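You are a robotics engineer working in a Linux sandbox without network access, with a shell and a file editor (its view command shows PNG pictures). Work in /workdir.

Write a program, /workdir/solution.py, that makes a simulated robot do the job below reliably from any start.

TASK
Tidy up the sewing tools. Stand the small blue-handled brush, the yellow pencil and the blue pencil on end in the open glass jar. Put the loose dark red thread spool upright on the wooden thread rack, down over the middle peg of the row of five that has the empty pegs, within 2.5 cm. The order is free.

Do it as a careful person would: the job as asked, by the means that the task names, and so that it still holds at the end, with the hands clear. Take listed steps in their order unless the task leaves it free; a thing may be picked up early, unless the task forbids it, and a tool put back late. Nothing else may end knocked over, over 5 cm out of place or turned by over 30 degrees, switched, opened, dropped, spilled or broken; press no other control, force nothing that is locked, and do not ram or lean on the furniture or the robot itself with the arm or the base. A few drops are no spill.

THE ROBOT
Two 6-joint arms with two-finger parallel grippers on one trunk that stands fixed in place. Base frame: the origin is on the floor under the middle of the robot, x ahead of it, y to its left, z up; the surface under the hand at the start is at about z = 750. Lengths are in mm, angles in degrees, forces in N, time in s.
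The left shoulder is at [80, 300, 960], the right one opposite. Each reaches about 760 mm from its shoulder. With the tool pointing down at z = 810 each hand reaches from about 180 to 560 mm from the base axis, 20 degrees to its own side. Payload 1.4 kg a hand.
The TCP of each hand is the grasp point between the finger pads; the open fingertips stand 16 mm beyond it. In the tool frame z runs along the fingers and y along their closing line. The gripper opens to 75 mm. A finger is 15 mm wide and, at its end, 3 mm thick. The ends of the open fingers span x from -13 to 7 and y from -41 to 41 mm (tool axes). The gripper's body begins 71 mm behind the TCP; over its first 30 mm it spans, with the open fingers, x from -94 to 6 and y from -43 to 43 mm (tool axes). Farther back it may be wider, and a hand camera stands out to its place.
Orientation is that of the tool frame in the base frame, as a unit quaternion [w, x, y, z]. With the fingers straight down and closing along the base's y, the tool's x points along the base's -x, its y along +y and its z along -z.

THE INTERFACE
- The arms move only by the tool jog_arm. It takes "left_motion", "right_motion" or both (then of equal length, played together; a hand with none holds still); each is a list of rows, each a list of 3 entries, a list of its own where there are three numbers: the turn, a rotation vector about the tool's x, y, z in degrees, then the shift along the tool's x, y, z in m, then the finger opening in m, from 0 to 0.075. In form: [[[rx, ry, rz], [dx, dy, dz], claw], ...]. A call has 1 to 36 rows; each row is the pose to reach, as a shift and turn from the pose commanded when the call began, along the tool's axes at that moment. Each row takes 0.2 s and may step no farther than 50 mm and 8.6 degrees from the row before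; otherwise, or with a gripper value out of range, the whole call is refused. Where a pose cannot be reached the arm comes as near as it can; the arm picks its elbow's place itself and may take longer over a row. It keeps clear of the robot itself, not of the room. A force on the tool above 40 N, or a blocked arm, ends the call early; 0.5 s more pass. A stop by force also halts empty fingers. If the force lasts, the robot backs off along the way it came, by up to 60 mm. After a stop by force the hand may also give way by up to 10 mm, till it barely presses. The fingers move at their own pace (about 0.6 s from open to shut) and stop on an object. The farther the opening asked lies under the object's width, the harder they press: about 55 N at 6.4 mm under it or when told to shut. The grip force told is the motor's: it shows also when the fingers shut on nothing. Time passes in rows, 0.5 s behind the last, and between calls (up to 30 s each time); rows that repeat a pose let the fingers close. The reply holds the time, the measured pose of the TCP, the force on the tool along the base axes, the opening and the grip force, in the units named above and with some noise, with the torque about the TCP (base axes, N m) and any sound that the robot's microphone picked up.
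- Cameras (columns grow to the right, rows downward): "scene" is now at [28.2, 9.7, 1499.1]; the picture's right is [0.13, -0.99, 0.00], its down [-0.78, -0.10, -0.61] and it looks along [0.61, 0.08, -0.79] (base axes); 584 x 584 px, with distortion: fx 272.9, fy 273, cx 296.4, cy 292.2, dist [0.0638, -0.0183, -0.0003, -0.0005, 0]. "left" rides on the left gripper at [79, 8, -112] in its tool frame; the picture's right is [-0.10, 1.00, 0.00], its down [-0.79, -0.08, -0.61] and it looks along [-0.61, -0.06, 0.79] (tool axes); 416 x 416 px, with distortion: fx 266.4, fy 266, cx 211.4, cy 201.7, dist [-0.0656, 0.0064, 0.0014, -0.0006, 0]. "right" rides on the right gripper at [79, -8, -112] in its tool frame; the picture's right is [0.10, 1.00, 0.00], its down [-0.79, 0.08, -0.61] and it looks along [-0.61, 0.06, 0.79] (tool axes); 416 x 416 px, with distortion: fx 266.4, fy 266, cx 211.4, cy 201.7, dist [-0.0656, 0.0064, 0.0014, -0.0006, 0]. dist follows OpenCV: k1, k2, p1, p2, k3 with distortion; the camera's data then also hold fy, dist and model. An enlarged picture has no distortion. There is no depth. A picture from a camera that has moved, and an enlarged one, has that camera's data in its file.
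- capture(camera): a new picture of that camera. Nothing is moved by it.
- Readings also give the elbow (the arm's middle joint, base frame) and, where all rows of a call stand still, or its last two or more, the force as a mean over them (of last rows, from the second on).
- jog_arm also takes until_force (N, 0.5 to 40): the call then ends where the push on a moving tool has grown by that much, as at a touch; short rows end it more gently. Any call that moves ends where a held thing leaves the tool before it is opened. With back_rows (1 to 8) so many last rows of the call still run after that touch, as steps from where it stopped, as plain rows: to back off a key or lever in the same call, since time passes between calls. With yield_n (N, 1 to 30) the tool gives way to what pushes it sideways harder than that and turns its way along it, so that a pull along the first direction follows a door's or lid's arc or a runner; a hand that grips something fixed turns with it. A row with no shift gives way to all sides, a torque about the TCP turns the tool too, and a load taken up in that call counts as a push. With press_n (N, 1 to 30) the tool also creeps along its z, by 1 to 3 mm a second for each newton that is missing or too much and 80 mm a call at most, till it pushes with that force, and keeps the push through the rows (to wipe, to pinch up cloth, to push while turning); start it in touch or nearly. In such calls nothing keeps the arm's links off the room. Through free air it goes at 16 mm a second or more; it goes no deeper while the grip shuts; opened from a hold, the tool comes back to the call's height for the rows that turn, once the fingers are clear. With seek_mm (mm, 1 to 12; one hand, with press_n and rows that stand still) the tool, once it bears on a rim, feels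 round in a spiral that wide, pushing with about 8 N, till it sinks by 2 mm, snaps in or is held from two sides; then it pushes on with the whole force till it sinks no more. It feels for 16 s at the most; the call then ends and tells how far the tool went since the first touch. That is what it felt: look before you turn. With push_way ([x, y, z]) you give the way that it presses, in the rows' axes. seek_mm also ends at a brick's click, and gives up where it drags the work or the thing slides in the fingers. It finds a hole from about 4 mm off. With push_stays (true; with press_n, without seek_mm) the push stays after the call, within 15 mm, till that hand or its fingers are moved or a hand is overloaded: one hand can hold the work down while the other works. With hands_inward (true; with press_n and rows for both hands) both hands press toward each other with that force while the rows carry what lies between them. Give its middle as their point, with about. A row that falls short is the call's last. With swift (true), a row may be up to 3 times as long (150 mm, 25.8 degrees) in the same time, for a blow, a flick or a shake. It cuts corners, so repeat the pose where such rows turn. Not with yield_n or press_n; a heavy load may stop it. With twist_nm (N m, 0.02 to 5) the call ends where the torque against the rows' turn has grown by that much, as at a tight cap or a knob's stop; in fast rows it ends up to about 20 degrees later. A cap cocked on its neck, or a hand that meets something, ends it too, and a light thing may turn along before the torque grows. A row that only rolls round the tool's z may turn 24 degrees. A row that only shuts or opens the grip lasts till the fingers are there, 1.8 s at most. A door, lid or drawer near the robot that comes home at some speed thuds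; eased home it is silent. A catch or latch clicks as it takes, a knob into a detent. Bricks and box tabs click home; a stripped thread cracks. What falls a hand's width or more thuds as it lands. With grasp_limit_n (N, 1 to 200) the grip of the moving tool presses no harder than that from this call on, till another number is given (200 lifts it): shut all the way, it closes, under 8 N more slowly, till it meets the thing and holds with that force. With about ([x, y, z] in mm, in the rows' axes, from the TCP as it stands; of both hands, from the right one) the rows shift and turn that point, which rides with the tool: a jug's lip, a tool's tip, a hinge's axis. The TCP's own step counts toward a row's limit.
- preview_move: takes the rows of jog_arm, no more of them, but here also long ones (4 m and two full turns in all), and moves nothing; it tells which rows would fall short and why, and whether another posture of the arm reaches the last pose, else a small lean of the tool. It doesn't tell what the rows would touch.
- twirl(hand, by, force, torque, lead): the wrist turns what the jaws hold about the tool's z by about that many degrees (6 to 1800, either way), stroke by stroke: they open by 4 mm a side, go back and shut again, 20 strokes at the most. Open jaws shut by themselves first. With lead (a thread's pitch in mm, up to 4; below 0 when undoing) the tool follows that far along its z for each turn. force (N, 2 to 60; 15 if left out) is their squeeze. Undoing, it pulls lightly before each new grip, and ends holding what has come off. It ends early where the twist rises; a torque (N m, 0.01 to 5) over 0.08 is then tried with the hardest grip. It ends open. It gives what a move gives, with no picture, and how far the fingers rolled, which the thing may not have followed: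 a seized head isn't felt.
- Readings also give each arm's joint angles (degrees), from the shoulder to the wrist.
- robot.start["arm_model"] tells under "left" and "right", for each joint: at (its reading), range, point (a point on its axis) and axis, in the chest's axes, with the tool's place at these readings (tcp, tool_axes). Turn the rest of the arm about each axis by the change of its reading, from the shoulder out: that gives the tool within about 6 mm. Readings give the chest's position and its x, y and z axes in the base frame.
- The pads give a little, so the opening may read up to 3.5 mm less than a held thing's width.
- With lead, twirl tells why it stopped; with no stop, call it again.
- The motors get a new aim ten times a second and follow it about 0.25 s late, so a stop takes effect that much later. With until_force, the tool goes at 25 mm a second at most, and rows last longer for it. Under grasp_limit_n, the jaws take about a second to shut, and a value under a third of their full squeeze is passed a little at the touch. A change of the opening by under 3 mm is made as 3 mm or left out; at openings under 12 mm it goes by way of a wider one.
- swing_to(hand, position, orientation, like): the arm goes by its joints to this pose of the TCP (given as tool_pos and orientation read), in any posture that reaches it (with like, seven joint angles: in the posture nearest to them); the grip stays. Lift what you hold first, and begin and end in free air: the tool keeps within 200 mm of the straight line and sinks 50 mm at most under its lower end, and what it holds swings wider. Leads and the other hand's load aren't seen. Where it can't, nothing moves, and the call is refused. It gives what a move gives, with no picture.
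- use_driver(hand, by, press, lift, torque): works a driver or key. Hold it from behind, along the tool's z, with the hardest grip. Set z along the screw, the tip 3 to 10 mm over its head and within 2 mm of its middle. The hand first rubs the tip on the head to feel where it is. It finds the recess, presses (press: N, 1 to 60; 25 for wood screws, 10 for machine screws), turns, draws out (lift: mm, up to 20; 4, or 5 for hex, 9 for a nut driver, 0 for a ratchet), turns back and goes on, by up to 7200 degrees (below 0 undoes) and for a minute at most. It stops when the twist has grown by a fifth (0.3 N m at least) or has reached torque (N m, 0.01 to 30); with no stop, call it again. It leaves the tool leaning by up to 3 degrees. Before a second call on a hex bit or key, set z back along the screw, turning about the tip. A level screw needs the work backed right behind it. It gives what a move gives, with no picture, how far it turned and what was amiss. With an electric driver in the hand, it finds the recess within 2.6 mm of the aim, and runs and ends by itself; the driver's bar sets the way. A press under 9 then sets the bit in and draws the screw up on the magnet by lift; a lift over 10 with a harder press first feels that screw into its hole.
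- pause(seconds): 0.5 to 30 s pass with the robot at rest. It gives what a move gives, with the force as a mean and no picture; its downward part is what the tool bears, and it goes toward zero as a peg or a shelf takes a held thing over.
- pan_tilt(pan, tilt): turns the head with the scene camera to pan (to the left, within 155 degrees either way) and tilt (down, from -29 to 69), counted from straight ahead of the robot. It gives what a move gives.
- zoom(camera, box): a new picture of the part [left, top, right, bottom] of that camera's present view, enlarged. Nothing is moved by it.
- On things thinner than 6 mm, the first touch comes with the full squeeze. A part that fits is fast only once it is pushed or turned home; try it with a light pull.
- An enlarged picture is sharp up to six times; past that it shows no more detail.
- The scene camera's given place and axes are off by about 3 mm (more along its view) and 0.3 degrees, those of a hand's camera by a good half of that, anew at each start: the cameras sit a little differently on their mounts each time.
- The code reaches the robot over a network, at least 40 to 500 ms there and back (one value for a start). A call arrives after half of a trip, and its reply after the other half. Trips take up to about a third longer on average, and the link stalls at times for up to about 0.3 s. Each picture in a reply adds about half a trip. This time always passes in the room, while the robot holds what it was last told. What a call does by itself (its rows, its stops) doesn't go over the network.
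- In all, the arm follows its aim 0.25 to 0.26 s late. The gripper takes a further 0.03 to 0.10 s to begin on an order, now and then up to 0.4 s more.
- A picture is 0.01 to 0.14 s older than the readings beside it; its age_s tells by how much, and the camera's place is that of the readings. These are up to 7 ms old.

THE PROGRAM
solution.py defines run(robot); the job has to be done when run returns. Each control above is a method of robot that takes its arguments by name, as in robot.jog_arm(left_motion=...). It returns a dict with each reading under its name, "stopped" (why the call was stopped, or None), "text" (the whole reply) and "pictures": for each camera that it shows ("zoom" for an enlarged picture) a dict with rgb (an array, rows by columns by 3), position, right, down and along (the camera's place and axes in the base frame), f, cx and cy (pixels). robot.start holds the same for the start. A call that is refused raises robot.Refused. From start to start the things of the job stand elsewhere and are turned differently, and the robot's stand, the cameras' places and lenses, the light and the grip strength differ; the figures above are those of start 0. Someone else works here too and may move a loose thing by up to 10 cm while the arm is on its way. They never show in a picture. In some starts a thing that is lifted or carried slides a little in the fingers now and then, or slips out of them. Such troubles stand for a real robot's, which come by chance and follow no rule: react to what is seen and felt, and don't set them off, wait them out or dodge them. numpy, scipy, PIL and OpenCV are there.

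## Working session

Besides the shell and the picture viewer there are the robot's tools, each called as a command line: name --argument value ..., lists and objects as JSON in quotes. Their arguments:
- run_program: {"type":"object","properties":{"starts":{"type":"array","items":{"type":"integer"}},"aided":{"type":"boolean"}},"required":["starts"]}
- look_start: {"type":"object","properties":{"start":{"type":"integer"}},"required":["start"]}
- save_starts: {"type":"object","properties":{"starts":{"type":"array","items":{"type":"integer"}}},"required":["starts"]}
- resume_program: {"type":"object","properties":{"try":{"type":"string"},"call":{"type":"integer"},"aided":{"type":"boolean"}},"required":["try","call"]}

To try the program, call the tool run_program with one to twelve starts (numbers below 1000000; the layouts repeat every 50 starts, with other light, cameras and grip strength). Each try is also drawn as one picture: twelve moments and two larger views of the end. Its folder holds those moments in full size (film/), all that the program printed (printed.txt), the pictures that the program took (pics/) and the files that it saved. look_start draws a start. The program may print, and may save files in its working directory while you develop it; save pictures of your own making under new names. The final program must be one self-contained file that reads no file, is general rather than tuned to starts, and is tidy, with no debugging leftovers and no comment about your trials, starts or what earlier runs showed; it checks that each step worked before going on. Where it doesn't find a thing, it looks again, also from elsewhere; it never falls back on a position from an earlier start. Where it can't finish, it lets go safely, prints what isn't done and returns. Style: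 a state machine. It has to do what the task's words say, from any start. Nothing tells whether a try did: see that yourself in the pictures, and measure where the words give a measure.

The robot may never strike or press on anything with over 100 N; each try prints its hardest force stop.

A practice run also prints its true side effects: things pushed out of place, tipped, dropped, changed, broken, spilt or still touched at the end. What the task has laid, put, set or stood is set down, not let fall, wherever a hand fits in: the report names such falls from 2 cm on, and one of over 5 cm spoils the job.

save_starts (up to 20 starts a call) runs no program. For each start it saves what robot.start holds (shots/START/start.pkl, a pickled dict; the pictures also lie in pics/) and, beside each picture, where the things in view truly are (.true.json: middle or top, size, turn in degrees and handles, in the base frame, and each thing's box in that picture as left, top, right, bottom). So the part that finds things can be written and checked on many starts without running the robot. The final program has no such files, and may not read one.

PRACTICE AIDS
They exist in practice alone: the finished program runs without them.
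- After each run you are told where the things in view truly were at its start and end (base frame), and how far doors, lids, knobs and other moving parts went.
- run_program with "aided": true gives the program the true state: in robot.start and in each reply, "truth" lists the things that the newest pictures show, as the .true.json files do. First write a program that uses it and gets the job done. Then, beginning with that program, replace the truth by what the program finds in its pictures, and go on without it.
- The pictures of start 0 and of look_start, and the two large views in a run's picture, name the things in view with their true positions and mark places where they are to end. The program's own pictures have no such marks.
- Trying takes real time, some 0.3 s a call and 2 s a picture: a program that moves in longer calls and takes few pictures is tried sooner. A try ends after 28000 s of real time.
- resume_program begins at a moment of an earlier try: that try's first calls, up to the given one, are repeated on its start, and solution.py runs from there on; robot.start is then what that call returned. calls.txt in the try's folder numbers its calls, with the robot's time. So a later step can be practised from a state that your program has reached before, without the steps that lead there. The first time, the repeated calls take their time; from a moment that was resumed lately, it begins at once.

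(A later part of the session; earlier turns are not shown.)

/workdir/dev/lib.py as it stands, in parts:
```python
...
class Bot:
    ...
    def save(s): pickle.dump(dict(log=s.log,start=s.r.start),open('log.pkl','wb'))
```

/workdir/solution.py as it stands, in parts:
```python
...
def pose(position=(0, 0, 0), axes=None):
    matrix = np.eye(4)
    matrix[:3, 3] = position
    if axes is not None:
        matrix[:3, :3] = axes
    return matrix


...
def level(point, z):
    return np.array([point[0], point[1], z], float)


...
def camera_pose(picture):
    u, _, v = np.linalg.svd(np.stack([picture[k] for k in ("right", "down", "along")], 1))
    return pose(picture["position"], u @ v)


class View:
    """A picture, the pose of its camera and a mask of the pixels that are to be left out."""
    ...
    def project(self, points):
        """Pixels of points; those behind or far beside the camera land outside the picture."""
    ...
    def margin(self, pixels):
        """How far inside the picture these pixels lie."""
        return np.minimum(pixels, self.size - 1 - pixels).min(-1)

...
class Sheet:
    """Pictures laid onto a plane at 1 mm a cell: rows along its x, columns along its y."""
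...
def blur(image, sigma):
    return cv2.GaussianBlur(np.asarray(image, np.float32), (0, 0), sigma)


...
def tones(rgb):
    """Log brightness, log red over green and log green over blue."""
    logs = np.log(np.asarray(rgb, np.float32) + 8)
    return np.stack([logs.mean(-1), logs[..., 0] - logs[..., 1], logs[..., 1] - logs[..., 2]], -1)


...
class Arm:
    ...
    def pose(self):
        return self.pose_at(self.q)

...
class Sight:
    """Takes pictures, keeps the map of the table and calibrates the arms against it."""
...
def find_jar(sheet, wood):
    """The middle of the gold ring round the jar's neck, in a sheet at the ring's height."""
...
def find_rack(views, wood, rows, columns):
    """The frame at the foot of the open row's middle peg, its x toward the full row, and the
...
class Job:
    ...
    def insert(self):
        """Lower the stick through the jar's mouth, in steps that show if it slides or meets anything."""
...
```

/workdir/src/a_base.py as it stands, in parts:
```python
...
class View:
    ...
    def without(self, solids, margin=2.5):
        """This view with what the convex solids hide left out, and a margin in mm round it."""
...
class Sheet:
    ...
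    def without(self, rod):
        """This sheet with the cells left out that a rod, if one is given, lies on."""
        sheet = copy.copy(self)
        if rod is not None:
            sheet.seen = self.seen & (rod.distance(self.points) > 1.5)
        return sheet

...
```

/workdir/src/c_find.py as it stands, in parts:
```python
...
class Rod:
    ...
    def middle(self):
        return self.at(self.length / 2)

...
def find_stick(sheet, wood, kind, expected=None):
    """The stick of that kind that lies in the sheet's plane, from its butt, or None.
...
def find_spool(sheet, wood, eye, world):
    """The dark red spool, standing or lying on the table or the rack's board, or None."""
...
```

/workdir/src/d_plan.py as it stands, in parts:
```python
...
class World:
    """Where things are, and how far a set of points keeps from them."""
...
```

run_program --starts '[30,31,32,33,34,35,36,37,38,39]' --aided false

```text
start 30: the program ran to its end; ended at 368 s after 189 calls; force stops 0; side effects: none; picture: runs/019_start30/film.png
truly, at the start (base frame, mm): lint brush middle [294.0, -51.0, 753.0], turned -60.0 degrees; button jar middle [535.0, -247.0, 796.0], turned 18.0 degrees; pencil middle [371.0, 10.0, 754.0], turned 100.0 degrees; pencil middle [465.0, -314.0, 754.0], turned 178.0 degrees; thread spool middle [450.0, 260.0, 778.0], turned 90.0 degrees; free thread peg top [448.0, 120.0, 762.0], turned -90.0 degrees; thread spool middle [492.0, 200.0, 790.0], turned 129.0 degrees; thread spool middle [370.0, 500.0, 778.0], turned 90.0 degrees; thread spool middle [492.0, 160.0, 790.0], turned 46.0 degrees; thread spool middle [448.0, 40.0, 790.0], turned -61.0 degrees; thread spool middle [492.0, 120.0, 790.0], turned -161.0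 degrees; thread stand middle [470.0, 120.0, 773.0], turned -90.0 degrees; thread spool middle [492.0, 80.0, 790.0], turned -27.0 degrees; thread spool middle [492.0, 40.0, 790.0], turned -136.0 degrees; thread spool middle [370.0, 600.0, 778.0], turned 90.0 degrees; button middle [521.0, -244.0, 756.0], turned 12.0 degrees
truly, at the end (base frame, mm): lint brush middle [545.0, -245.0, 807.0], turned -13.0 degrees; button jar middle [535.0, -247.0, 796.0], turned 18.0 degrees; pencil middle [544.0, -238.0, 830.0], turned -122.0 degrees; pencil middle [519.0, -237.0, 840.0], turned 129.0 degrees; thread spool middle [447.0, 120.0, 790.0], turned 90.0 degrees; free thread peg top [448.0, 120.0, 762.0], turned -90.0 degrees; thread spool middle [370.0, 500.0, 778.0], turned 90.0 degrees; thread spool middle [370.0, 600.0, 778.0], turned 90.0 degrees; monitor middle [485.0, -780.0, 962.0], turned 90.0 degrees; remote control middle [575.0, -540.0, 759.0], turned -142.0 degrees; thread spool middle [492.0, 200.0, 790.0], turned 129.0 degrees; iron heat dial middle [595.0, 640.0, 849.0], turned to 0.0 degrees (shut 0.0, open 270.0); button middle [525.0, -243.0, 756.0], turned 12.0 degrees; button middle [542.0, -261.0, 756.0], turned -39.0 degrees
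truly, parts that move: remote button two slides from 0 (shut) to 2 (open) mm: -0 at the start, -0 to -0 on the way, -0 at the end; remote button one slides from 0 (shut) to 2 (open) mm: -0 at the start, -0 to -0 on the way, -0 at the end; remote next button slides from 0 (shut) to 2 (open) mm: -0 at the start, -0 to -0 on the way, -0 at the end; remote back button slides from 0 (shut) to 2 (open) mm: -0 at the start, -0 to -0 on the way, -0 at the end; iron heat dial turns from 0 (shut) to 270 (open) degrees: 0 at the start, 0 to 0 on the way, 0 at the end; bobbin box lid turns from 0 (shut) to 120 (open) degrees: -0 at the start, -0 to -0 on the way, -0 at the end; handwheel turns from 0 (shut) to 360 (open) degrees: 0 at the start, 0 to 0 on the way, 0 at the end; red clip jaw turns from 0 (shut) to 32 (open) degrees: -0 at the start, -0 to -0 on the way, -0 at the end
All four things are in their places.

start 31: the program ran to its end; ended at 370 s after 189 calls; force stops 0; side effects: none; picture: runs/019_start31/film.png
truly, at the start (base frame, mm): lint brush middle [449.0, -68.0, 753.0], turned -127.0 degrees; button jar middle [439.0, -199.0, 796.0], turned -144.0 degrees; pencil middle [384.0, -19.0, 754.0], turned -92.0 degrees; pencil middle [509.0, -358.0, 754.0], turned -107.0 degrees; thread spool middle [500.0, 260.0, 778.0], turned 90.0 degrees; free thread peg top [498.0, 120.0, 762.0], turned -90.0 degrees; button middle [433.0, -212.0, 756.0], turned -147.0 degrees; button middle [453.0, -197.0, 756.0], turned -150.0 degrees; thread spool middle [420.0, 500.0, 778.0], turned 90.0 degrees; thread spool middle [542.0, 200.0, 790.0], turned 129.0 degrees; thread spool middle [542.0, 160.0, 790.0], turned 46.0 degrees; thread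 spool middle [542.0, 120.0, 790.0], turned -161.0 degrees; thread spool middle [498.0, 40.0, 790.0], turned -61.0 degrees; thread stand middle [520.0, 120.0, 773.0], turned -90.0 degrees; thread spool middle [542.0, 80.0, 790.0], turned -27.0 degrees; thread spool middle [420.0, 600.0, 778.0], turned 90.0 degrees
truly, at the end (base frame, mm): lint brush middle [445.0, -192.0, 807.0], turned -84.0 degrees; button jar middle [439.0, -199.0, 796.0], turned -144.0 degrees; pencil middle [435.0, -181.0, 837.0], turned -95.0 degrees; pencil middle [451.0, -196.0, 831.0], turned 30.0 degrees; thread spool middle [497.0, 120.0, 790.0], turned 90.0 degrees; free thread peg top [498.0, 120.0, 762.0], turned -90.0 degrees; thread spool middle [420.0, 500.0, 778.0], turned 90.0 degrees; thread spool middle [420.0, 600.0, 778.0], turned 90.0 degrees; button middle [443.0, -211.0, 756.0], turned -143.0 degrees; button middle [435.0, -187.0, 756.0], turned 160.0 degrees; monitor middle [535.0, -780.0, 962.0], turned 90.0 degrees; button middle [454.0, -196.0, 756.0], turned -149.0 degrees
truly, parts that move: remote button two slides from 0 (shut) to 2 (open) mm: -0 at the start, -0 to -0 on the way, -0 at the end; bobbin box lid turns from 0 (shut) to 120 (open) degrees: -0 at the start, -0 to -0 on the way, -0 at the end; remote button one slides from 0 (shut) to 2 (open) mm: -0 at the start, -0 to -0 on the way, -0 at the end; handwheel turns from 0 (shut) to 360 (open) degrees: 0 at the start, 0 to 0 on the way, 0 at the end; stitch length dial turns from 0 (shut) to 240 (open) degrees: 150 at the start, 150 to 150 on the way, 150 at the end; stitch dial turns from 0 (shut) to 180 (open) degrees: 0 at the start, 0 to 0 on the way, 0 at the end; remote next button slides from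 0 (shut) to 2 (open) mm: -0 at the start, -0 to -0 on the way, -0 at the end; remote back button slides from 0 (shut) to 2 (open) mm: -0 at the start, -0 to -0 on the way, -0 at the end
All four things are in their places.

start 32: the program ran to its end; ended at 382 s after 176 calls; force stops 0; side effects: none; picture: runs/019_start32/film.png
truly, at the start (base frame, mm): lint brush middle [368.0, -208.0, 753.0], turned 92.0 degrees; button jar middle [659.0, -209.0, 796.0], turned 176.0 degrees; pencil middle [467.0, -192.0, 754.0], turned 77.0 degrees; pencil middle [541.0, -357.0, 754.0], turned 43.0 degrees; thread spool middle [500.0, 210.0, 778.0], turned 90.0 degrees; free thread peg top [498.0, 70.0, 762.0], turned -90.0 degrees; thread spool middle [420.0, 450.0, 778.0], turned 90.0 degrees; thread spool middle [542.0, 150.0, 790.0], turned 129.0 degrees; thread spool middle [420.0, 550.0, 778.0], turned 90.0 degrees; thread spool middle [498.0, -10.0, 790.0], turned -61.0 degrees; thread spool middle [542.0, 110.0, 790.0], turned 46.0 degrees; thread spool middle [542.0, -10.0, 790.0], turned -136.0 degrees; thread spool middle [542.0, 70.0, 790.0], turned -161.0 degrees; thread stand middle [520.0, 70.0, 773.0], turned -90.0 degrees; thread spool middle [542.0, 30.0, 790.0], turned -27.0 degrees
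truly, at the end (base frame, mm): lint brush middle [662.0, -203.0, 806.0], turned 46.0 degrees; button jar middle [659.0, -209.0, 796.0], turned 176.0 degrees; pencil middle [670.0, -217.0, 831.0], turned -15.0 degrees; pencil middle [675.0, -206.0, 832.0], turned 59.0 degrees; thread spool middle [497.0, 70.0, 790.0], turned 88.0 degrees; free thread peg top [498.0, 70.0, 762.0], turned -90.0 degrees; thread spool middle [420.0, 450.0, 778.0], turned 90.0 degrees; thread spool middle [420.0, 550.0, 778.0], turned 90.0 degrees
truly, parts that move: bobbin box lid turns from 0 (shut) to 120 (open) degrees: -0 at the start, -0 to -0 on the way, -0 at the end; hem gauge slider slides from 0 (shut) to 100 (open) mm: 0 at the start, 0 to 0 on the way, 0 at the end; yellow clip jaw turns from 0 (shut) to 32 (open) degrees: -0 at the start, -0 to -0 on the way, -0 at the end
Setback in confirm: the spool isn't seen where it was
All four things are in their places.

start 33: the program ran to its end; ended at 357 s after 190 calls; force stops 0; side effects: none; picture: runs/019_start33/film.png
truly, at the start (base frame, mm): lint brush middle [382.0, 36.0, 753.0], turned 79.0 degrees; button jar middle [615.0, -160.0, 796.0], turned -66.0 degrees; pencil middle [348.0, -115.0, 754.0], turned 79.0 degrees; pencil middle [445.0, -290.0, 754.0], turned -170.0 degrees; thread spool middle [450.0, 310.0, 778.0], turned 90.0 degrees; free thread peg top [448.0, 170.0, 762.0], turned -90.0 degrees; thread spool middle [492.0, 250.0, 790.0], turned 129.0 degrees; thread spool middle [492.0, 210.0, 790.0], turned 46.0 degrees; thread spool middle [492.0, 170.0, 790.0], turned -161.0 degrees; thread stand middle [470.0, 170.0, 773.0], turned -90.0 degrees; thread spool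 middle [492.0, 130.0, 790.0], turned -27.0 degrees; thread spool middle [448.0, 90.0, 790.0], turned -61.0 degrees; thread spool middle [492.0, 90.0, 790.0], turned -136.0 degrees; bobbin box lid middle [581.0, 155.0, 772.0], turned to -0.0 degrees (shut 0.0, open 120.0); bobbin box middle [580.0, 155.0, 760.0], turned 90.0 degrees; remote button two middle [559.0, -484.0, 766.0], slid to -0.0 (shut 0.0, open 2.0)
truly, at the end (base frame, mm): lint brush middle [625.0, -151.0, 805.0], turned 42.0 degrees; button jar middle [615.0, -160.0, 796.0], turned -66.0 degrees; pencil middle [619.0, -152.0, 834.0], turned 42.0 degrees; pencil middle [629.0, -158.0, 830.0], turned -139.0 degrees; thread spool middle [449.0, 170.0, 790.0], turned 90.0 degrees; free thread peg top [448.0, 170.0, 762.0], turned -90.0 degrees; thread spool middle [370.0, 550.0, 778.0], turned 90.0 degrees; thread spool middle [370.0, 650.0, 778.0], turned 90.0 degrees; monitor middle [485.0, -730.0, 962.0], turned 90.0 degrees; thread spool middle [492.0, 250.0, 790.0], turned 129.0 degrees; remote button two middle [559.0, -484.0, 766.0], slid to -0.0 (shut 0.0, open 2.0); remote button one middle [573.0, -473.0, 766.0], slid to -0.0 (shut 0.0, open 2.0); remote control middle [575.0, -490.0, 759.0], turned -142.0 degrees; thread spool middle [492.0, 210.0, 790.0], turned 46.0 degrees
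truly, parts that move: bobbin box lid turns from 0 (shut) to 120 (open) degrees: -0 at the start, -0 to -0 on the way, -0 at the end; remote button two slides from 0 (shut) to 2 (open) mm: -0 at the start, -0 to -0 on the way, -0 at the end; remote next button slides from 0 (shut) to 2 (open) mm: -0 at the start, -0 to -0 on the way, -0 at the end; remote ok button slides from 0 (shut) to 2 (open) mm: -0 at the start, -0 to -0 on the way, -0 at the end; remote button one slides from 0 (shut) to 2 (open) mm: -0 at the start, -0 to -0 on the way, -0 at the end; remote back button slides from 0 (shut) to 2 (open) mm: -0 at the start, -0 to -0 on the way, -0 at the end; handwheel turns from 0 (shut) to 360 (open) degrees: 0 at the start, 0 to 0 on the way, 0 at the end; stitch length dial turns from 0 (shut) to 240 (open) degrees: 150 at the start, 150 to 150 on the way, 150 at the end
All four things are in their places.

start 34: the program ran to its end; ended at 379 s after 185 calls; force stops 0; side effects: none; picture: runs/019_start34/film.png
truly, at the start (base frame, mm): lint brush middle [415.0, -14.0, 753.0], turned 0.0 degrees; button jar middle [630.0, -188.0, 796.0], turned -151.0 degrees; pencil middle [351.0, -158.0, 754.0], turned -86.0 degrees; pencil middle [406.0, -204.0, 754.0], turned 83.0 degrees; thread spool middle [450.0, 260.0, 778.0], turned 90.0 degrees; free thread peg top [448.0, 120.0, 762.0], turned -90.0 degrees; thread spool middle [492.0, 200.0, 790.0], turned 129.0 degrees; thread spool middle [370.0, 500.0, 778.0], turned 90.0 degrees; thread spool middle [492.0, 160.0, 790.0], turned 46.0 degrees; thread spool middle [448.0, 40.0, 790.0], turned -61.0 degrees; thread spool middle [492.0, 120.0, 790.0], turned -161.0 degrees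; thread stand middle [470.0, 120.0, 773.0], turned -90.0 degrees; thread spool middle [492.0, 80.0, 790.0], turned -27.0 degrees; thread spool middle [492.0, 40.0, 790.0], turned -136.0 degrees; thread spool middle [370.0, 600.0, 778.0], turned 90.0 degrees; bobbin middle [568.0, 135.0, 760.0], turned 90.0 degrees
truly, at the end (base frame, mm): lint brush middle [633.0, -177.0, 804.0], turned -107.0 degrees; button jar middle [630.0, -188.0, 796.0], turned -151.0 degrees; pencil middle [635.0, -190.0, 834.0], turned -10.0 degrees; pencil middle [643.0, -185.0, 831.0], turned 28.0 degrees; thread spool middle [448.0, 121.0, 790.0], turned 91.0 degrees; free thread peg top [448.0, 120.0, 762.0], turned -90.0 degrees; thread spool middle [370.0, 500.0, 778.0], turned 90.0 degrees; thread spool middle [370.0, 600.0, 778.0], turned 90.0 degrees; monitor middle [485.0, -780.0, 962.0], turned 90.0 degrees; remote control middle [575.0, -540.0, 759.0], turned -142.0 degrees; iron heat dial middle [595.0, 640.0, 849.0], turned to 0.0 degrees (shut 0.0, open 270.0); thread spool middle [492.0, 200.0, 790.0], turned 129.0 degrees
truly, parts that move: remote button two slides from 0 (shut) to 2 (open) mm: -0 at the start, -0 to -0 on the way, -0 at the end; remote button one slides from 0 (shut) to 2 (open) mm: -0 at the start, -0 to -0 on the way, -0 at the end; iron heat dial turns from 0 (shut) to 270 (open) degrees: 0 at the start, 0 to 0 on the way, 0 at the end; remote next button slides from 0 (shut) to 2 (open) mm: -0 at the start, -0 to -0 on the way, -0 at the end; remote back button slides from 0 (shut) to 2 (open) mm: -0 at the start, -0 to -0 on the way, -0 at the end; bobbin box lid turns from 0 (shut) to 120 (open) degrees: -0 at the start, -0 to -0 on the way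, -0 at the end; red clip jaw turns from 0 (shut) to 32 (open) degrees: -0 at the start, -0 to -0 on the way, -0 at the end; stitch dial turns from 0 (shut) to 180 (open) degrees: 0 at the start, 0 to 0 on the way, 0 at the end
All four things are in their places.

start 35: the program ran to its end; ended at 394 s after 195 calls; force stops 0; side effects: none; picture: runs/019_start35/film.png
truly, at the start (base frame, mm): lint brush middle [469.0, -146.0, 753.0], turned 76.0 degrees; button jar middle [644.0, -219.0, 796.0], turned 84.0 degrees; pencil middle [413.0, -116.0, 754.0], turned 103.0 degrees; pencil middle [579.0, -371.0, 754.0], turned -111.0 degrees; thread spool middle [550.0, 260.0, 778.0], turned 90.0 degrees; free thread peg top [548.0, 120.0, 762.0], turned -90.0 degrees; thread spool middle [470.0, 500.0, 778.0], turned 90.0 degrees; thread spool middle [592.0, 200.0, 790.0], turned 129.0 degrees; thread spool middle [592.0, 160.0, 790.0], turned 46.0 degrees; thread spool middle [592.0, 120.0, 790.0], turned -161.0 degrees; thread stand middle [570.0, 120.0, 773.0], turned -90.0 degrees; thread spool middle [548.0, 40.0, 790.0], turned -61.0 degrees; thread spool middle [470.0, 600.0, 778.0], turned 90.0 degrees; thread spool middle [592.0, 80.0, 790.0], turned -27.0 degrees
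truly, at the end (base frame, mm): lint brush middle [655.0, -217.0, 807.0], turned 171.0 degrees; button jar middle [644.0, -219.0, 796.0], turned 84.0 degrees; pencil middle [653.0, -218.0, 834.0], turned 48.0 degrees; pencil middle [654.0, -211.0, 831.0], turned 20.0 degrees; thread spool middle [548.0, 119.0, 790.0], turned 90.0 degrees; free thread peg top [548.0, 120.0, 762.0], turned -90.0 degrees; thread spool middle [470.0, 500.0, 778.0], turned 90.0 degrees; thread spool middle [470.0, 600.0, 778.0], turned 90.0 degrees; monitor power button middle [415.0, -745.0, 888.0], slid to -0.0 (shut 0.0, open 2.0)
truly, parts that move: bobbin box lid turns from 0 (shut) to 120 (open) degrees: -0 at the start, -0 to -0 on the way, -0 at the end; remote button two slides from 0 (shut) to 2 (open) mm: -0 at the start, -0 to -0 on the way, -0 at the end; remote button one slides from 0 (shut) to 2 (open) mm: -0 at the start, -0 to -0 on the way, -0 at the end; handwheel turns from 0 (shut) to 360 (open) degrees: 0 at the start, 0 to 0 on the way, 0 at the end; stitch length dial turns from 0 (shut) to 240 (open) degrees: 150 at the start, 150 to 150 on the way, 150 at the end; stitch dial turns from 0 (shut) to 180 (open) degrees: 0 at the start, 0 to 0 on the way, 0 at the end; green clip jaw turns from 0 (shut) to 32 (open) degrees: -0 at the start, -0 to -0 on the way, -0 at the end; monitor power button slides from 0 (shut) to 2 (open) mm: -0 at the start, -0 to -0 on the way, -0 at the end
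Setback in confirm: the brush isn't seen where it was
All four things are in their places.

start 36: the program ran to its end; ended at 397 s after 202 calls; force stops 0; side effects: none; picture: runs/019_start36/film.png
truly, at the start (base frame, mm): lint brush middle [305.0, -28.0, 753.0], turned 69.0 degrees; button jar middle [538.0, -133.0, 796.0], turned 164.0 degrees; pencil middle [421.0, -5.0, 754.0], turned 90.0 degrees; pencil middle [481.0, -289.0, 754.0], turned 106.0 degrees; thread spool middle [450.0, 310.0, 778.0], turned 90.0 degrees; free thread peg top [448.0, 170.0, 762.0], turned -90.0 degrees; thread spool middle [448.0, 90.0, 790.0], turned -61.0 degrees; thread spool middle [492.0, 130.0, 790.0], turned -27.0 degrees; thread spool middle [492.0, 90.0, 790.0], turned -136.0 degrees; thread spool middle [492.0, 170.0, 790.0], turned -161.0 degrees; thread spool middle [492.0, 210.0, 790.0], turned 46.0 degrees; thread stand middle [470.0, 170.0, 773.0], turned -90.0 degrees; thread spool middle [492.0, 250.0, 790.0], turned 129.0 degrees; button middle [524.0, -137.0, 756.0], turned 162.0 degrees; button middle [542.0, -120.0, 756.0], turned 108.0 degrees; button middle [548.0, -143.0, 756.0], turned 158.0 degrees
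truly, at the end (base frame, mm): lint brush middle [546.0, -130.0, 807.0], turned 13.0 degrees; button jar middle [538.0, -133.0, 796.0], turned 164.0 degrees; pencil middle [557.0, -137.0, 838.0], turned 25.0 degrees; pencil middle [546.0, -123.0, 830.0], turned 45.0 degrees; thread spool middle [448.0, 171.0, 790.0], turned 90.0 degrees; free thread peg top [448.0, 170.0, 762.0], turned -90.0 degrees; thread spool middle [370.0, 550.0, 778.0], turned 90.0 degrees; thread spool middle [370.0, 650.0, 778.0], turned 90.0 degrees; monitor middle [485.0, -730.0, 962.0], turned 90.0 degrees; thread spool middle [492.0, 250.0, 790.0], turned 129.0 degrees; remote button two middle [559.0, -484.0, 766.0], slid to -0.0 (shut 0.0, open 2.0); remote button one middle [573.0, -473.0, 766.0], slid to -0.0 (shut 0.0, open 2.0); remote control middle [575.0, -490.0, 759.0], turned -142.0 degrees; thread spool middle [492.0, 210.0, 790.0], turned 46.0 degrees
truly, parts that move: remote button two slides from 0 (shut) to 2 (open) mm: -0 at the start, -0 to -0 on the way, -0 at the end; remote next button slides from 0 (shut) to 2 (open) mm: -0 at the start, -0 to -0 on the way, -0 at the end; remote button one slides from 0 (shut) to 2 (open) mm: -0 at the start, -0 to -0 on the way, -0 at the end; remote back button slides from 0 (shut) to 2 (open) mm: -0 at the start, -0 to -0 on the way, -0 at the end; remote ok button slides from 0 (shut) to 2 (open) mm: -0 at the start, -0 to -0 on the way, -0 at the end; bobbin box lid turns from 0 (shut) to 120 (open) degrees: -0 at the start, -0 to -0 on the way, -0 at the end; handwheel turns from 0 (shut) to 360 (open) degrees: 0 at the start, 0 to 0 on the way, 0 at the end
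All four things are in their places.

start 37: the program ran to its end; ended at 300 s after 168 calls; force stops 0; side effects: none; picture: runs/019_start37/film.png
truly, at the start (base frame, mm): lint brush middle [360.0, -155.0, 753.0], turned 56.0 degrees; button jar middle [610.0, -227.0, 796.0], turned 35.0 degrees; pencil middle [394.0, -76.0, 754.0], turned 4.0 degrees; pencil middle [420.0, -346.0, 754.0], turned 26.0 degrees; thread spool middle [500.0, 260.0, 778.0], turned 90.0 degrees; free thread peg top [498.0, 120.0, 762.0], turned -90.0 degrees; thread spool middle [420.0, 500.0, 778.0], turned 90.0 degrees; thread spool middle [542.0, 200.0, 790.0], turned 129.0 degrees; thread spool middle [542.0, 160.0, 790.0], turned 46.0 degrees; thread spool middle [542.0, 120.0, 790.0], turned -161.0 degrees; thread stand middle [520.0, 120.0, 773.0], turned -90.0 degrees; thread spool middle [498.0, 40.0, 790.0], turned -61.0 degrees; thread spool middle [542.0, 80.0, 790.0], turned -27.0 degrees; thread spool middle [420.0, 600.0, 778.0], turned 90.0 degrees; thread spool middle [542.0, 40.0, 790.0], turned -136.0 degrees; button middle [596.0, -228.0, 756.0], turned 29.0 degrees
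truly, at the end (base frame, mm): lint brush middle [619.0, -222.0, 807.0], turned -10.0 degrees; button jar middle [610.0, -227.0, 796.0], turned 35.0 degrees; pencil middle [621.0, -241.0, 834.0], turned 4.0 degrees; pencil middle [622.0, -232.0, 831.0], turned -7.0 degrees; thread spool middle [498.0, 121.0, 790.0], turned 89.0 degrees; free thread peg top [498.0, 120.0, 762.0], turned -90.0 degrees; thread spool middle [420.0, 500.0, 778.0], turned 90.0 degrees; thread spool middle [420.0, 600.0, 778.0], turned 90.0 degrees; monitor middle [535.0, -780.0, 962.0], turned 90.0 degrees
truly, parts that move: bobbin box lid turns from 0 (shut) to 120 (open) degrees: -0 at the start, -0 to -0 on the way, -0 at the end; remote button one slides from 0 (shut) to 2 (open) mm: -0 at the start, -0 to -0 on the way, -0 at the end; remote button two slides from 0 (shut) to 2 (open) mm: -0 at the start, -0 to -0 on the way, -0 at the end; handwheel turns from 0 (shut) to 360 (open) degrees: 0 at the start, 0 to 0 on the way, 0 at the end; red clip jaw turns from 0 (shut) to 32 (open) degrees: -0 at the start, -0 to -0 on the way, -0 at the end; stitch dial turns from 0 (shut) to 180 (open) degrees: 0 at the start, 0 to 0 on the way, 0 at the end; stitch length dial turns from 0 (shut) to 240 (open) degrees: 150 at the start, 150 to 150 on the way, 150 at the end; hem gauge slider slides from 0 (shut) to 100 (open) mm: 0 at the start, 0 to 0 on the way, 0 at the end
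Setback in confirm: the spool isn't seen where it was
All four things are in their places.

start 38: the program ran to its end; ended at 395 s after 177 calls; force stops 0; side effects: none; picture: runs/019_start38/film.png
truly, at the start (base frame, mm): lint brush middle [393.0, -78.0, 753.0], turned 8.0 degrees; button jar middle [471.0, -155.0, 796.0], turned -89.0 degrees; pencil middle [375.0, 25.0, 754.0], turned -25.0 degrees; thread spool middle [500.0, 260.0, 778.0], turned 90.0 degrees; free thread peg top [498.0, 120.0, 762.0], turned -90.0 degrees; thread spool middle [420.0, 500.0, 778.0], turned 90.0 degrees; button middle [457.0, -155.0, 756.0], turned -145.0 degrees; thread spool middle [542.0, 200.0, 790.0], turned 129.0 degrees; button middle [478.0, -143.0, 756.0], turned -95.0 degrees; thread spool middle [542.0, 160.0, 790.0], turned 46.0 degrees; thread spool middle [542.0, 120.0, 790.0], turned -161.0 degrees; thread spool middle [498.0, 40.0, 790.0], turned -61.0 degrees; thread stand middle [520.0, 120.0, 773.0], turned -90.0 degrees; thread spool middle [542.0, 80.0, 790.0], turned -27.0 degrees; thread spool middle [420.0, 600.0, 778.0], turned 90.0 degrees; thread spool middle [542.0, 40.0, 790.0], turned -136.0 degrees
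truly, at the end (base frame, mm): lint brush middle [476.0, -157.0, 806.0], turned 135.0 degrees; button jar middle [471.0, -155.0, 796.0], turned -89.0 degrees; pencil middle [479.0, -173.0, 839.0], turned 154.0 degrees; pencil middle [483.0, -152.0, 831.0], turned 2.0 degrees; thread spool middle [497.0, 120.0, 790.0], turned 90.0 degrees; free thread peg top [498.0, 120.0, 762.0], turned -90.0 degrees; thread spool middle [420.0, 500.0, 778.0], turned 90.0 degrees; thread spool middle [420.0, 600.0, 778.0], turned 90.0 degrees; monitor middle [535.0, -780.0, 962.0], turned 90.0 degrees
truly, parts that move: bobbin box lid turns from 0 (shut) to 120 (open) degrees: -0 at the start, -0 to -0 on the way, -0 at the end; remote button one slides from 0 (shut) to 2 (open) mm: -0 at the start, -0 to -0 on the way, -0 at the end; remote button two slides from 0 (shut) to 2 (open) mm: -0 at the start, -0 to -0 on the way, -0 at the end
All four things are in their places.

start 39: the program ran to its end; ended at 353 s after 190 calls; force stops 0; side effects: none; picture: runs/019_start39/film.png
truly, at the start (base frame, mm): lint brush middle [454.0, -136.0, 753.0], turned 71.0 degrees; button jar middle [676.0, -202.0, 796.0], turned 109.0 degrees; pencil middle [521.0, -105.0, 754.0], turned 90.0 degrees; pencil middle [555.0, -351.0, 754.0], turned -135.0 degrees; thread spool middle [550.0, 210.0, 778.0], turned 90.0 degrees; free thread peg top [548.0, 70.0, 762.0], turned -90.0 degrees; thread spool middle [470.0, 450.0, 778.0], turned 90.0 degrees; monitor power button middle [415.0, -795.0, 888.0], slid to -0.0 (shut 0.0, open 2.0); thread spool middle [470.0, 550.0, 778.0], turned 90.0 degrees; thread spool middle [592.0, 150.0, 790.0], turned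 129.0 degrees; thread spool middle [592.0, 110.0, 790.0], turned 46.0 degrees; thread spool middle [592.0, 70.0, 790.0], turned -161.0 degrees; thread stand middle [570.0, 70.0, 773.0], turned -90.0 degrees
truly, at the end (base frame, mm): lint brush middle [684.0, -198.0, 807.0], turned 12.0 degrees; button jar middle [676.0, -202.0, 796.0], turned 109.0 degrees; pencil middle [692.0, -209.0, 833.0], turned -143.0 degrees; pencil middle [683.0, -191.0, 831.0], turned 41.0 degrees; thread spool middle [547.0, 71.0, 790.0], turned 90.0 degrees; free thread peg top [548.0, 70.0, 762.0], turned -90.0 degrees; thread spool middle [470.0, 450.0, 778.0], turned 90.0 degrees; thread spool middle [470.0, 550.0, 778.0], turned 90.0 degrees; monitor power button middle [415.0, -795.0, 888.0], slid to -0.0 (shut 0.0, open 2.0)
truly, parts that move: monitor power button slides from 0 (shut) to 2 (open) mm: -0 at the start, -0 to -0 on the way, -0 at the end; bobbin box lid turns from 0 (shut) to 120 (open) degrees: -0 at the start, -0 to -0 on the way, -0 at the end; handwheel turns from 0 (shut) to 360 (open) degrees: 0 at the start, 0 to 0 on the way, 0 at the end
Setback in confirm: the brush isn't seen where it was
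Setback in confirm: the yellow pencil isn't seen where it was
All four things are in their places.
```

View /workdir/runs/019_start39/film.png

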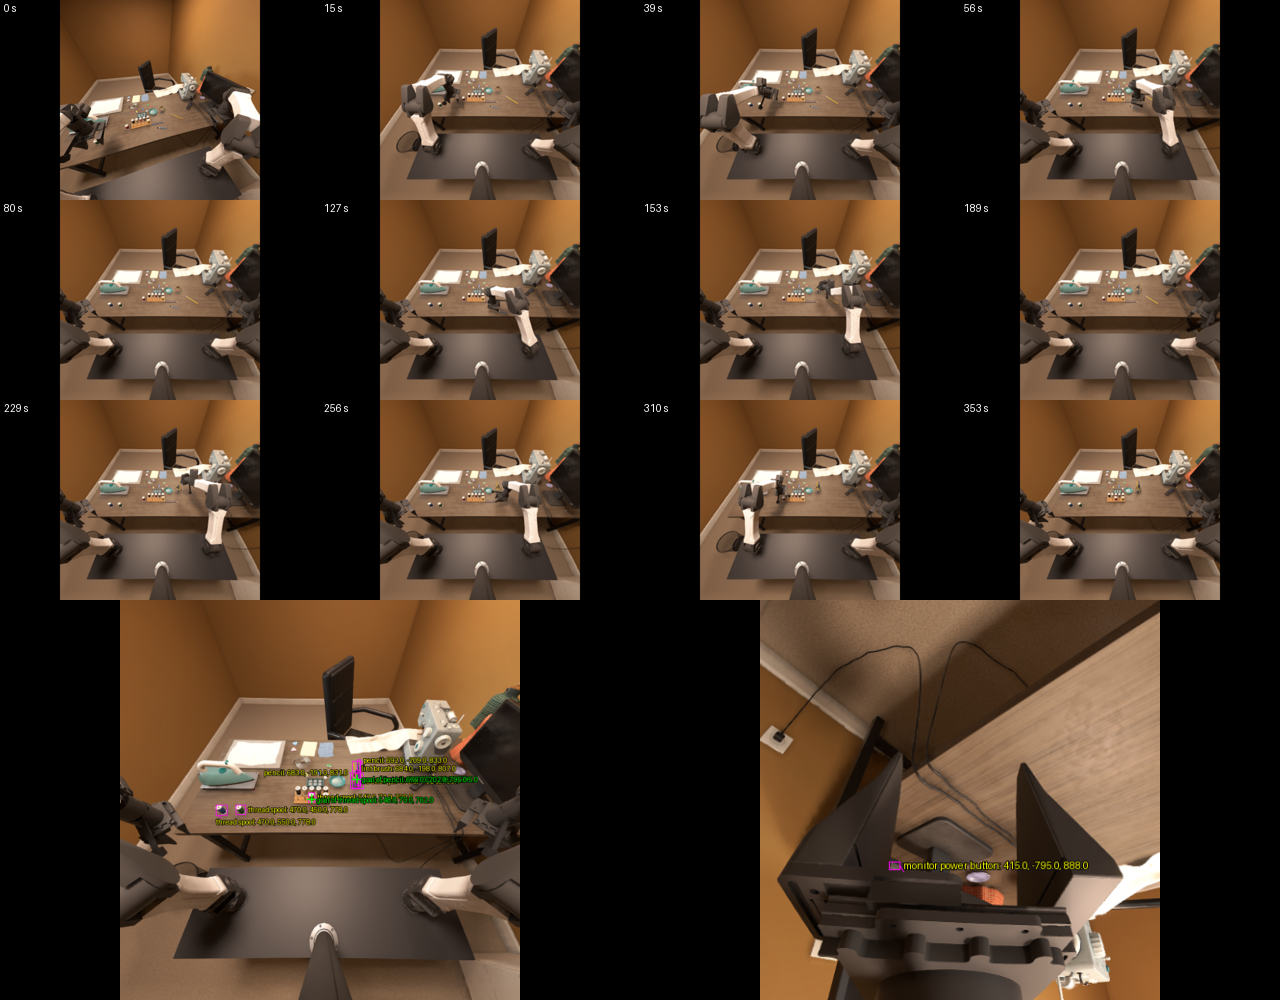

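```bash
cd /workdir && ls runs/019_start39 runs/019_start39/film; ls runs/019_start39/pics | head -5; ls runs/019_start39/pics | wc -l; head -30 runs/019_start39/calls.txt | cut -c1-160; cat dev/t_moves.py
```

```text
runs/019_start39:
calls.txt
film
film.png
pics
printed.txt
solution.py

runs/019_start39/film:
00_0s.png
01_15s.png
02_39s.png
03_56s.png
04_80s.png
05_127s.png
06_153s.png
07_189s.png
08_229s.png
09_256s.png
10_310s.png
11_353s.png
000_left.json
000_left.png
000_right.json
000_right.png
000_scene.json
210
1 3.6 s jog_arm
2 7.2 s jog_arm
3 8.5 s pan_tilt
4 8.6 s capture
5 8.7 s zoom
6 8.9 s zoom
7 9.1 s zoom
8 9.2 s zoom
9 9.4 s zoom
10 9.5 s zoom
11 9.7 s zoom
12 9.8 s zoom
13 15.1 s jog_arm
14 15.2 s capture
15 21.8 s jog_arm
16 21.8 s capture
17 30.6 s jog_arm
18 32.2 s jog_arm
19 32.3 s capture
20 39.5 s jog_arm
21 39.6 s capture
22 45.4 s jog_arm
23 49.6 s jog_arm
24 49.7 s capture
25 56.4 s jog_arm
26 56.5 s capture
27 65.1 s jog_arm
28 66.7 s jog_arm
29 66.8 s capture
30 73.9 s jog_arm
import glob,re,sys,math
n=0
for f in sorted(glob.glob('/workdir/runs/'+sys.argv[1]+'/out.txt')):
    last=None; handled=set(); n+=1
    for l in open(f):
        m=re.match(r'\[\d+\] (lay_down|release|show|aim) (\w{4})',l)
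        if m: handled.add(m[2])
        m=re.search(r"seen (\{.*\})",l)
        if m:
            d=eval(m[1])
            for k,v in d.items():
                if last and v and last.get(k) and k not in handled and v[2]<780 and last[k][2]<780 and math.dist(v,last[k])>25: print(f.split('/')[3],k,last[k][:2],'->',v[:2],round(math.dist(v,last[k])),'r',round(math.hypot(*v[:2])))
            last=d; handled=set()
print(n,'runs')
```

```bash
cd /workdir && ls runs/019_start39/pics | tail -20 | tr '\n' ' '; cat runs/019_start39/pics/$(ls runs/019_start39/pics | grep zoom.json | tail -1); cat > dev/ends.py <<'PY'
import sys,glob,json,os
sys.path.insert(0,'/workdir')
import numpy as np, cv2
from PIL import Image
import solution as S
def load(j):
    d=json.load(open(j)); d['rgb']=np.array(Image.open(j[:-5]+'.png').convert('RGB')); return d
def views(js):
    out=[]
    for j in js:
        p=load(j); out.append(S.View(p,S.camera_pose(p)))
    return out
def crop(vs,pt,r,size=240):
    v=max(vs,key=lambda v:v.margin(v.project(np.array(pt,float))))
    u,w=v.project(np.array(pt,float)); h=v.focal[0]*r/np.linalg.norm(v.eye-pt)
    M=np.array([[size/2/h,0,-(u-h)*size/2/h],[0,size/2/h,-(w-h)*size/2/h]])
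    return cv2.warpAffine(v.rgb.astype(np.uint8),M,(size,size),flags=cv2.INTER_CUBIC)
if __name__=='__main__':
    tiles=[]
    for d in sorted(glob.glob('runs/'+sys.argv[1]+'_start*')):
        js=sorted(glob.glob(d+'/pics/*_zoom.json'))[-9:]
        vs=views(js)
        m=S.Sheet(vs[:8],S.pose(S.UP*S.TABLE),*S.Sight.AREA)
        tone=S.tones(S.blur(m.rgb,1.2)); x,y=m.points[...,0],m.points[...,1]
        wood=np.median(tone[m.seen&(abs(x-470)<110)&(abs(y)<350)],0)
        jar=S.find_jar(S.Sheet(vs[:8],S.pose(S.UP*S.RING_Z),*S.Sight.AREA),wood)
        rack=S.find_rack(vs[:8],wood,*S.Sight.AREA)[0][:3,3]
        a=crop(vs[-1:],S.level(jar,835),95); b=crop(vs[:8],rack+[20,0,25],115)
        cv2.putText(a,d.split('start')[1],(4,20),0,0.7,(255,255,255),2)
        tiles.append(np.vstack([a,b]))
    while len(tiles)%5: tiles.append(tiles[0]*0)
    Image.fromarray(np.vstack([np.hstack(tiles[i:i+5]) for i in range(0,len(tiles),5)])).save('dev/ends_%s.png'%sys.argv[1])
PY
python3 dev/ends.py 019
```

```text
203_left.json 203_left.png 211_zoom.json 211_zoom.png 212_zoom.json 212_zoom.png 213_zoom.json 213_zoom.png 214_zoom.json 214_zoom.png 215_zoom.json 215_zoom.png 216_zoom.json 216_zoom.png 217_zoom.json 217_zoom.png 218_zoom.json 218_zoom.png 219_zoom.json 219_zoom.png {"position": [26.2, 0.0, 1495.6], "right": [0.0001, -1.0, 0.0], "down": [-0.8186, -0.0001, -0.5743], "along": [0.5743, 0.0, -0.8186], "f": 2143.3, "cx": -193.5, "cy": 651.7, "age_s": 0.049}
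```

View /workdir/dev/ends_019.png

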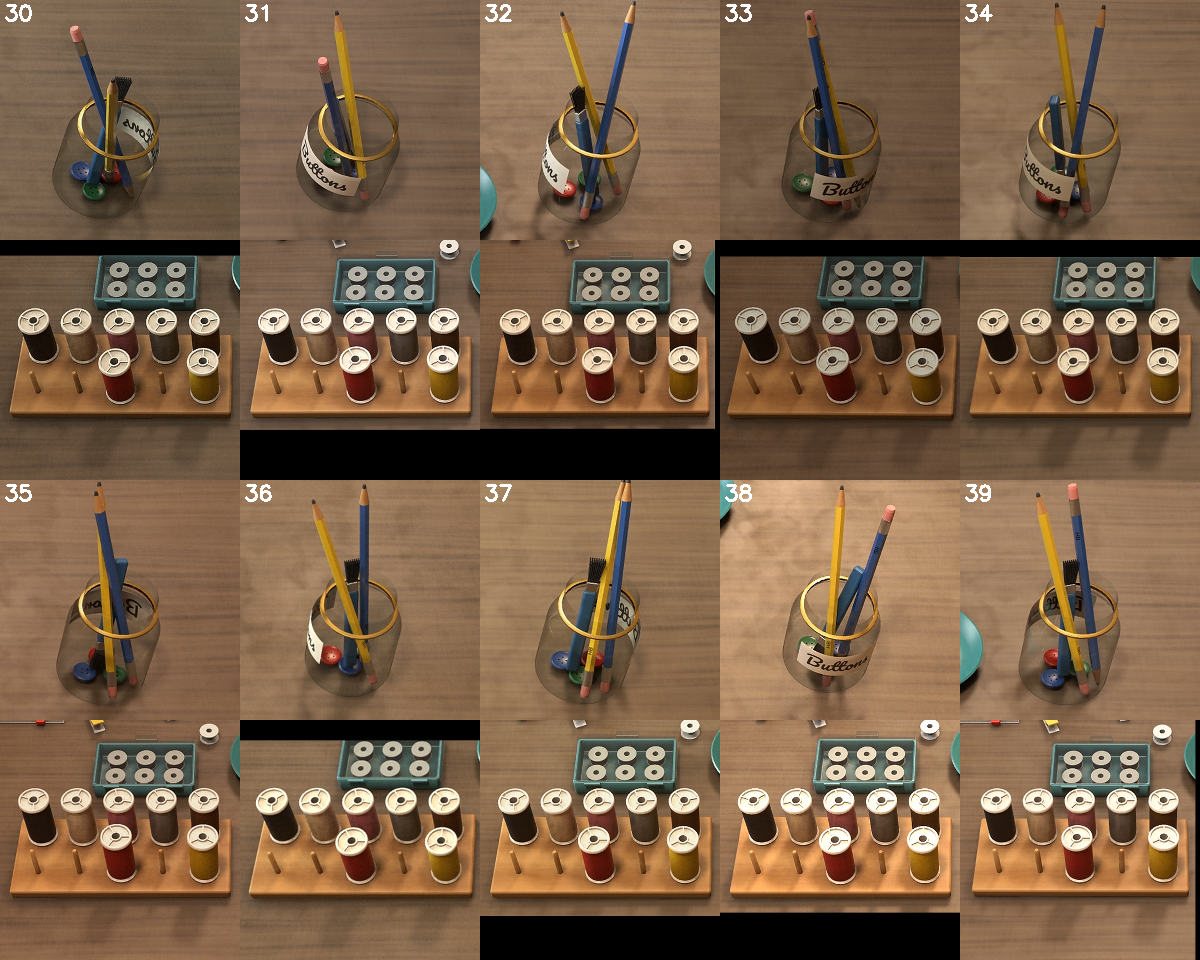

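```bash
cd /workdir && cat > dev/t_surveys.py <<'PY'
import sys,glob,re
sys.path.insert(0,'/workdir'); sys.path.insert(0,'/workdir/dev')
import numpy as np
from ends import *
for d in sys.argv[1:]:
    js=sorted(glob.glob(d+'/pics/*_zoom.json'))
    num=[int(os.path.basename(j)[:3]) for j in js]
    print(d, open(d+'/printed.txt').read().strip().split('\n')[:-1])
    groups=[]; cur=[0]
    for i in range(1,len(js)):
        if num[i]==num[i-1]+1: cur.append(i)
        else: groups.append(cur); cur=[i]
    groups.append(cur)
    for g in groups:
        if len(g)<8: continue
        vs=views([js[i] for i in g[:8]])
        m=S.Sheet(vs,S.pose(S.UP*S.STICK_Z),*S.Sight.AREA)
        tone=S.tones(S.blur(m.rgb,1.2)); x,y=m.points[...,0],m.points[...,1]
        wood=np.median(tone[m.seen&(abs(x-470)<110)&(abs(y)<350)],0)
        w=S.World(); w.rack,w.full_pegs=S.find_rack(vs,wood,*S.Sight.AREA)
        bp=S.find_stick(m,wood,S.BLUE_PENCIL)
        o={'br':S.find_stick(m.without(bp),wood,S.BRUSH),'yp':S.find_stick(m,wood,S.YELLOW_PENCIL),'bp':bp,'sp':S.find_spool(m,wood,vs[0].eye,w)}
        print('  ',num[g[0]],{k:(None if r is None else tuple(int(v) for v in r.middle[:2])) for k,r in o.items()})
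PY
python3 dev/t_surveys.py runs/019_start32 runs/019_start35 runs/019_start37 runs/019_start39
```

```text
runs/019_start32 ["Setback in confirm: the spool isn't seen where it was"]
   6 {'br': (361, -208), 'yp': (535, -356), 'bp': (460, -192), 'sp': (491, 206)}
   43 {'br': (361, -208), 'yp': (535, -356), 'bp': (460, -192), 'sp': (491, 206)}
   78 {'br': (710, -219), 'yp': (535, -356), 'bp': (460, -192), 'sp': (491, 206)}
   113 {'br': (710, -219), 'yp': None, 'bp': (460, -192), 'sp': (491, 206)}
   148 {'br': (710, -219), 'yp': None, 'bp': None, 'sp': (491, 206)}
   161 {'br': (710, -219), 'yp': None, 'bp': None, 'sp': (548, 237)}
   198 {'br': (711, -219), 'yp': None, 'bp': None, 'sp': None}
runs/019_start35 ["Setback in confirm: the brush isn't seen where it was"]
   6 {'br': (470, -146), 'yp': (579, -372), 'bp': (412, -116), 'sp': (550, 258)}
   43 {'br': (470, -146), 'yp': (579, -373), 'bp': (412, -116), 'sp': (550, 258)}
   57 {'br': (545, -111), 'yp': (579, -373), 'bp': (412, -115), 'sp': (550, 258)}
   92 {'br': (697, -231), 'yp': (579, -372), 'bp': (412, -115), 'sp': (550, 258)}
   117 {'br': (696, -230), 'yp': (417, -376), 'bp': (412, -116), 'sp': (550, 258)}
   151 {'br': None, 'yp': (708, -233), 'bp': (412, -116), 'sp': (550, 258)}
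   184 {'br': None, 'yp': (708, -232), 'bp': None, 'sp': (550, 258)}
runs/019_start37 ["Setback in confirm: the spool isn't seen where it was"]
   6 {'br': (361, -160), 'yp': (423, -353), 'bp': (397, -81), 'sp': (501, 254)}
   43 {'br': (361, -160), 'yp': (423, -353), 'bp': (397, -81), 'sp': (501, 254)}
   77 {'br': (677, -253), 'yp': (423, -353), 'bp': (397, -81), 'sp': (501, 254)}
   111 {'br': (677, -250), 'yp': (669, -260), 'bp': (397, -81), 'sp': (501, 254)}
   145 {'br': (677, -249), 'yp': (670, -258), 'bp': None, 'sp': (500, 253)}
   159 {'br': (677, -249), 'yp': (670, -258), 'bp': None, 'sp': (466, 326)}
   189 {'br': (677, -249), 'yp': (669, -258), 'bp': None, 'sp': None}
runs/019_start39 ["Setback in confirm: the brush isn't seen where it was", "Setback in confirm: the yellow pencil isn't seen where it was"]
   6 {'br': (449, -138), 'yp': (547, -352), 'bp': (516, -108), 'sp': (544, 202)}
   43 {'br': (449, -138), 'yp': (547, -353), 'bp': (516, -107), 'sp': (545, 202)}
   59 {'br': (391, -214), 'yp': (547, -353), 'bp': (516, -107), 'sp': (544, 202)}
   93 {'br': (736, -221), 'yp': (547, -353), 'bp': (516, -107), 'sp': (545, 202)}
   142 {'br': None, 'yp': (733, -215), 'bp': (516, -107), 'sp': (544, 202)}
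   175 {'br': (831, -243), 'yp': (734, -216), 'bp': None, 'sp': (544, 202)}
   211 {'br': (831, -243), 'yp': (734, -216), 'bp': None, 'sp': None}
```

```bash
cd /workdir && ls runs/019_start39/pics | grep png | sed 's/.png//' | tr '\n' ' ' | cut -c1-1500; echo; sed -n 72,112p runs/019_start39/calls.txt | awk '{printf "%s:%s ", $1,$4}'
```

```text
000_left 000_right 000_scene 005_scene 006_zoom 007_zoom 008_zoom 009_zoom 010_zoom 011_zoom 012_zoom 013_zoom 016_left 019_left 023_left 026_left 030_right 033_right 037_right 040_right 043_zoom 044_zoom 045_zoom 046_zoom 047_zoom 048_zoom 049_zoom 050_zoom 054_right 059_zoom 060_zoom 061_zoom 062_zoom 063_zoom 064_zoom 065_zoom 066_zoom 070_right 077_zoom 080_zoom 082_zoom 090_right 093_zoom 094_zoom 095_zoom 096_zoom 097_zoom 098_zoom 099_zoom 100_zoom 101_zoom 104_right 107_zoom 108_zoom 109_zoom 111_zoom 112_zoom 113_zoom 114_zoom 115_zoom 116_zoom 119_right 127_zoom 129_zoom 131_zoom 139_right 142_zoom 143_zoom 144_zoom 145_zoom 146_zoom 147_zoom 148_zoom 149_zoom 150_zoom 153_right 161_zoom 163_zoom 165_zoom 173_right 175_zoom 176_zoom 177_zoom 178_zoom 179_zoom 180_zoom 181_zoom 182_zoom 183_zoom 186_left 192_left 194_left 196_left 199_left 201_left 203_left 211_zoom 212_zoom 213_zoom 214_zoom 215_zoom 216_zoom 217_zoom 218_zoom 219_zoom 

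72:jog_arm 73:jog_arm 74:capture 75:jog_arm 76:zoom 77:zoom 78:zoom 79:zoom 80:zoom 81:zoom 82:zoom 83:zoom 84:zoom 85:jog_arm 86:capture 87:jog_arm 88:jog_arm 89:zoom 90:zoom 91:zoom 92:zoom 93:zoom 94:zoom 95:zoom 96:zoom 97:zoom 98:jog_arm 99:capture 100:jog_arm 101:jog_arm 102:jog_arm 103:jog_arm 104:jog_arm 105:jog_arm 106:zoom 107:jog_arm 108:zoom 109:jog_arm 110:zoom 111:jog_arm 112:jog_arm 
```

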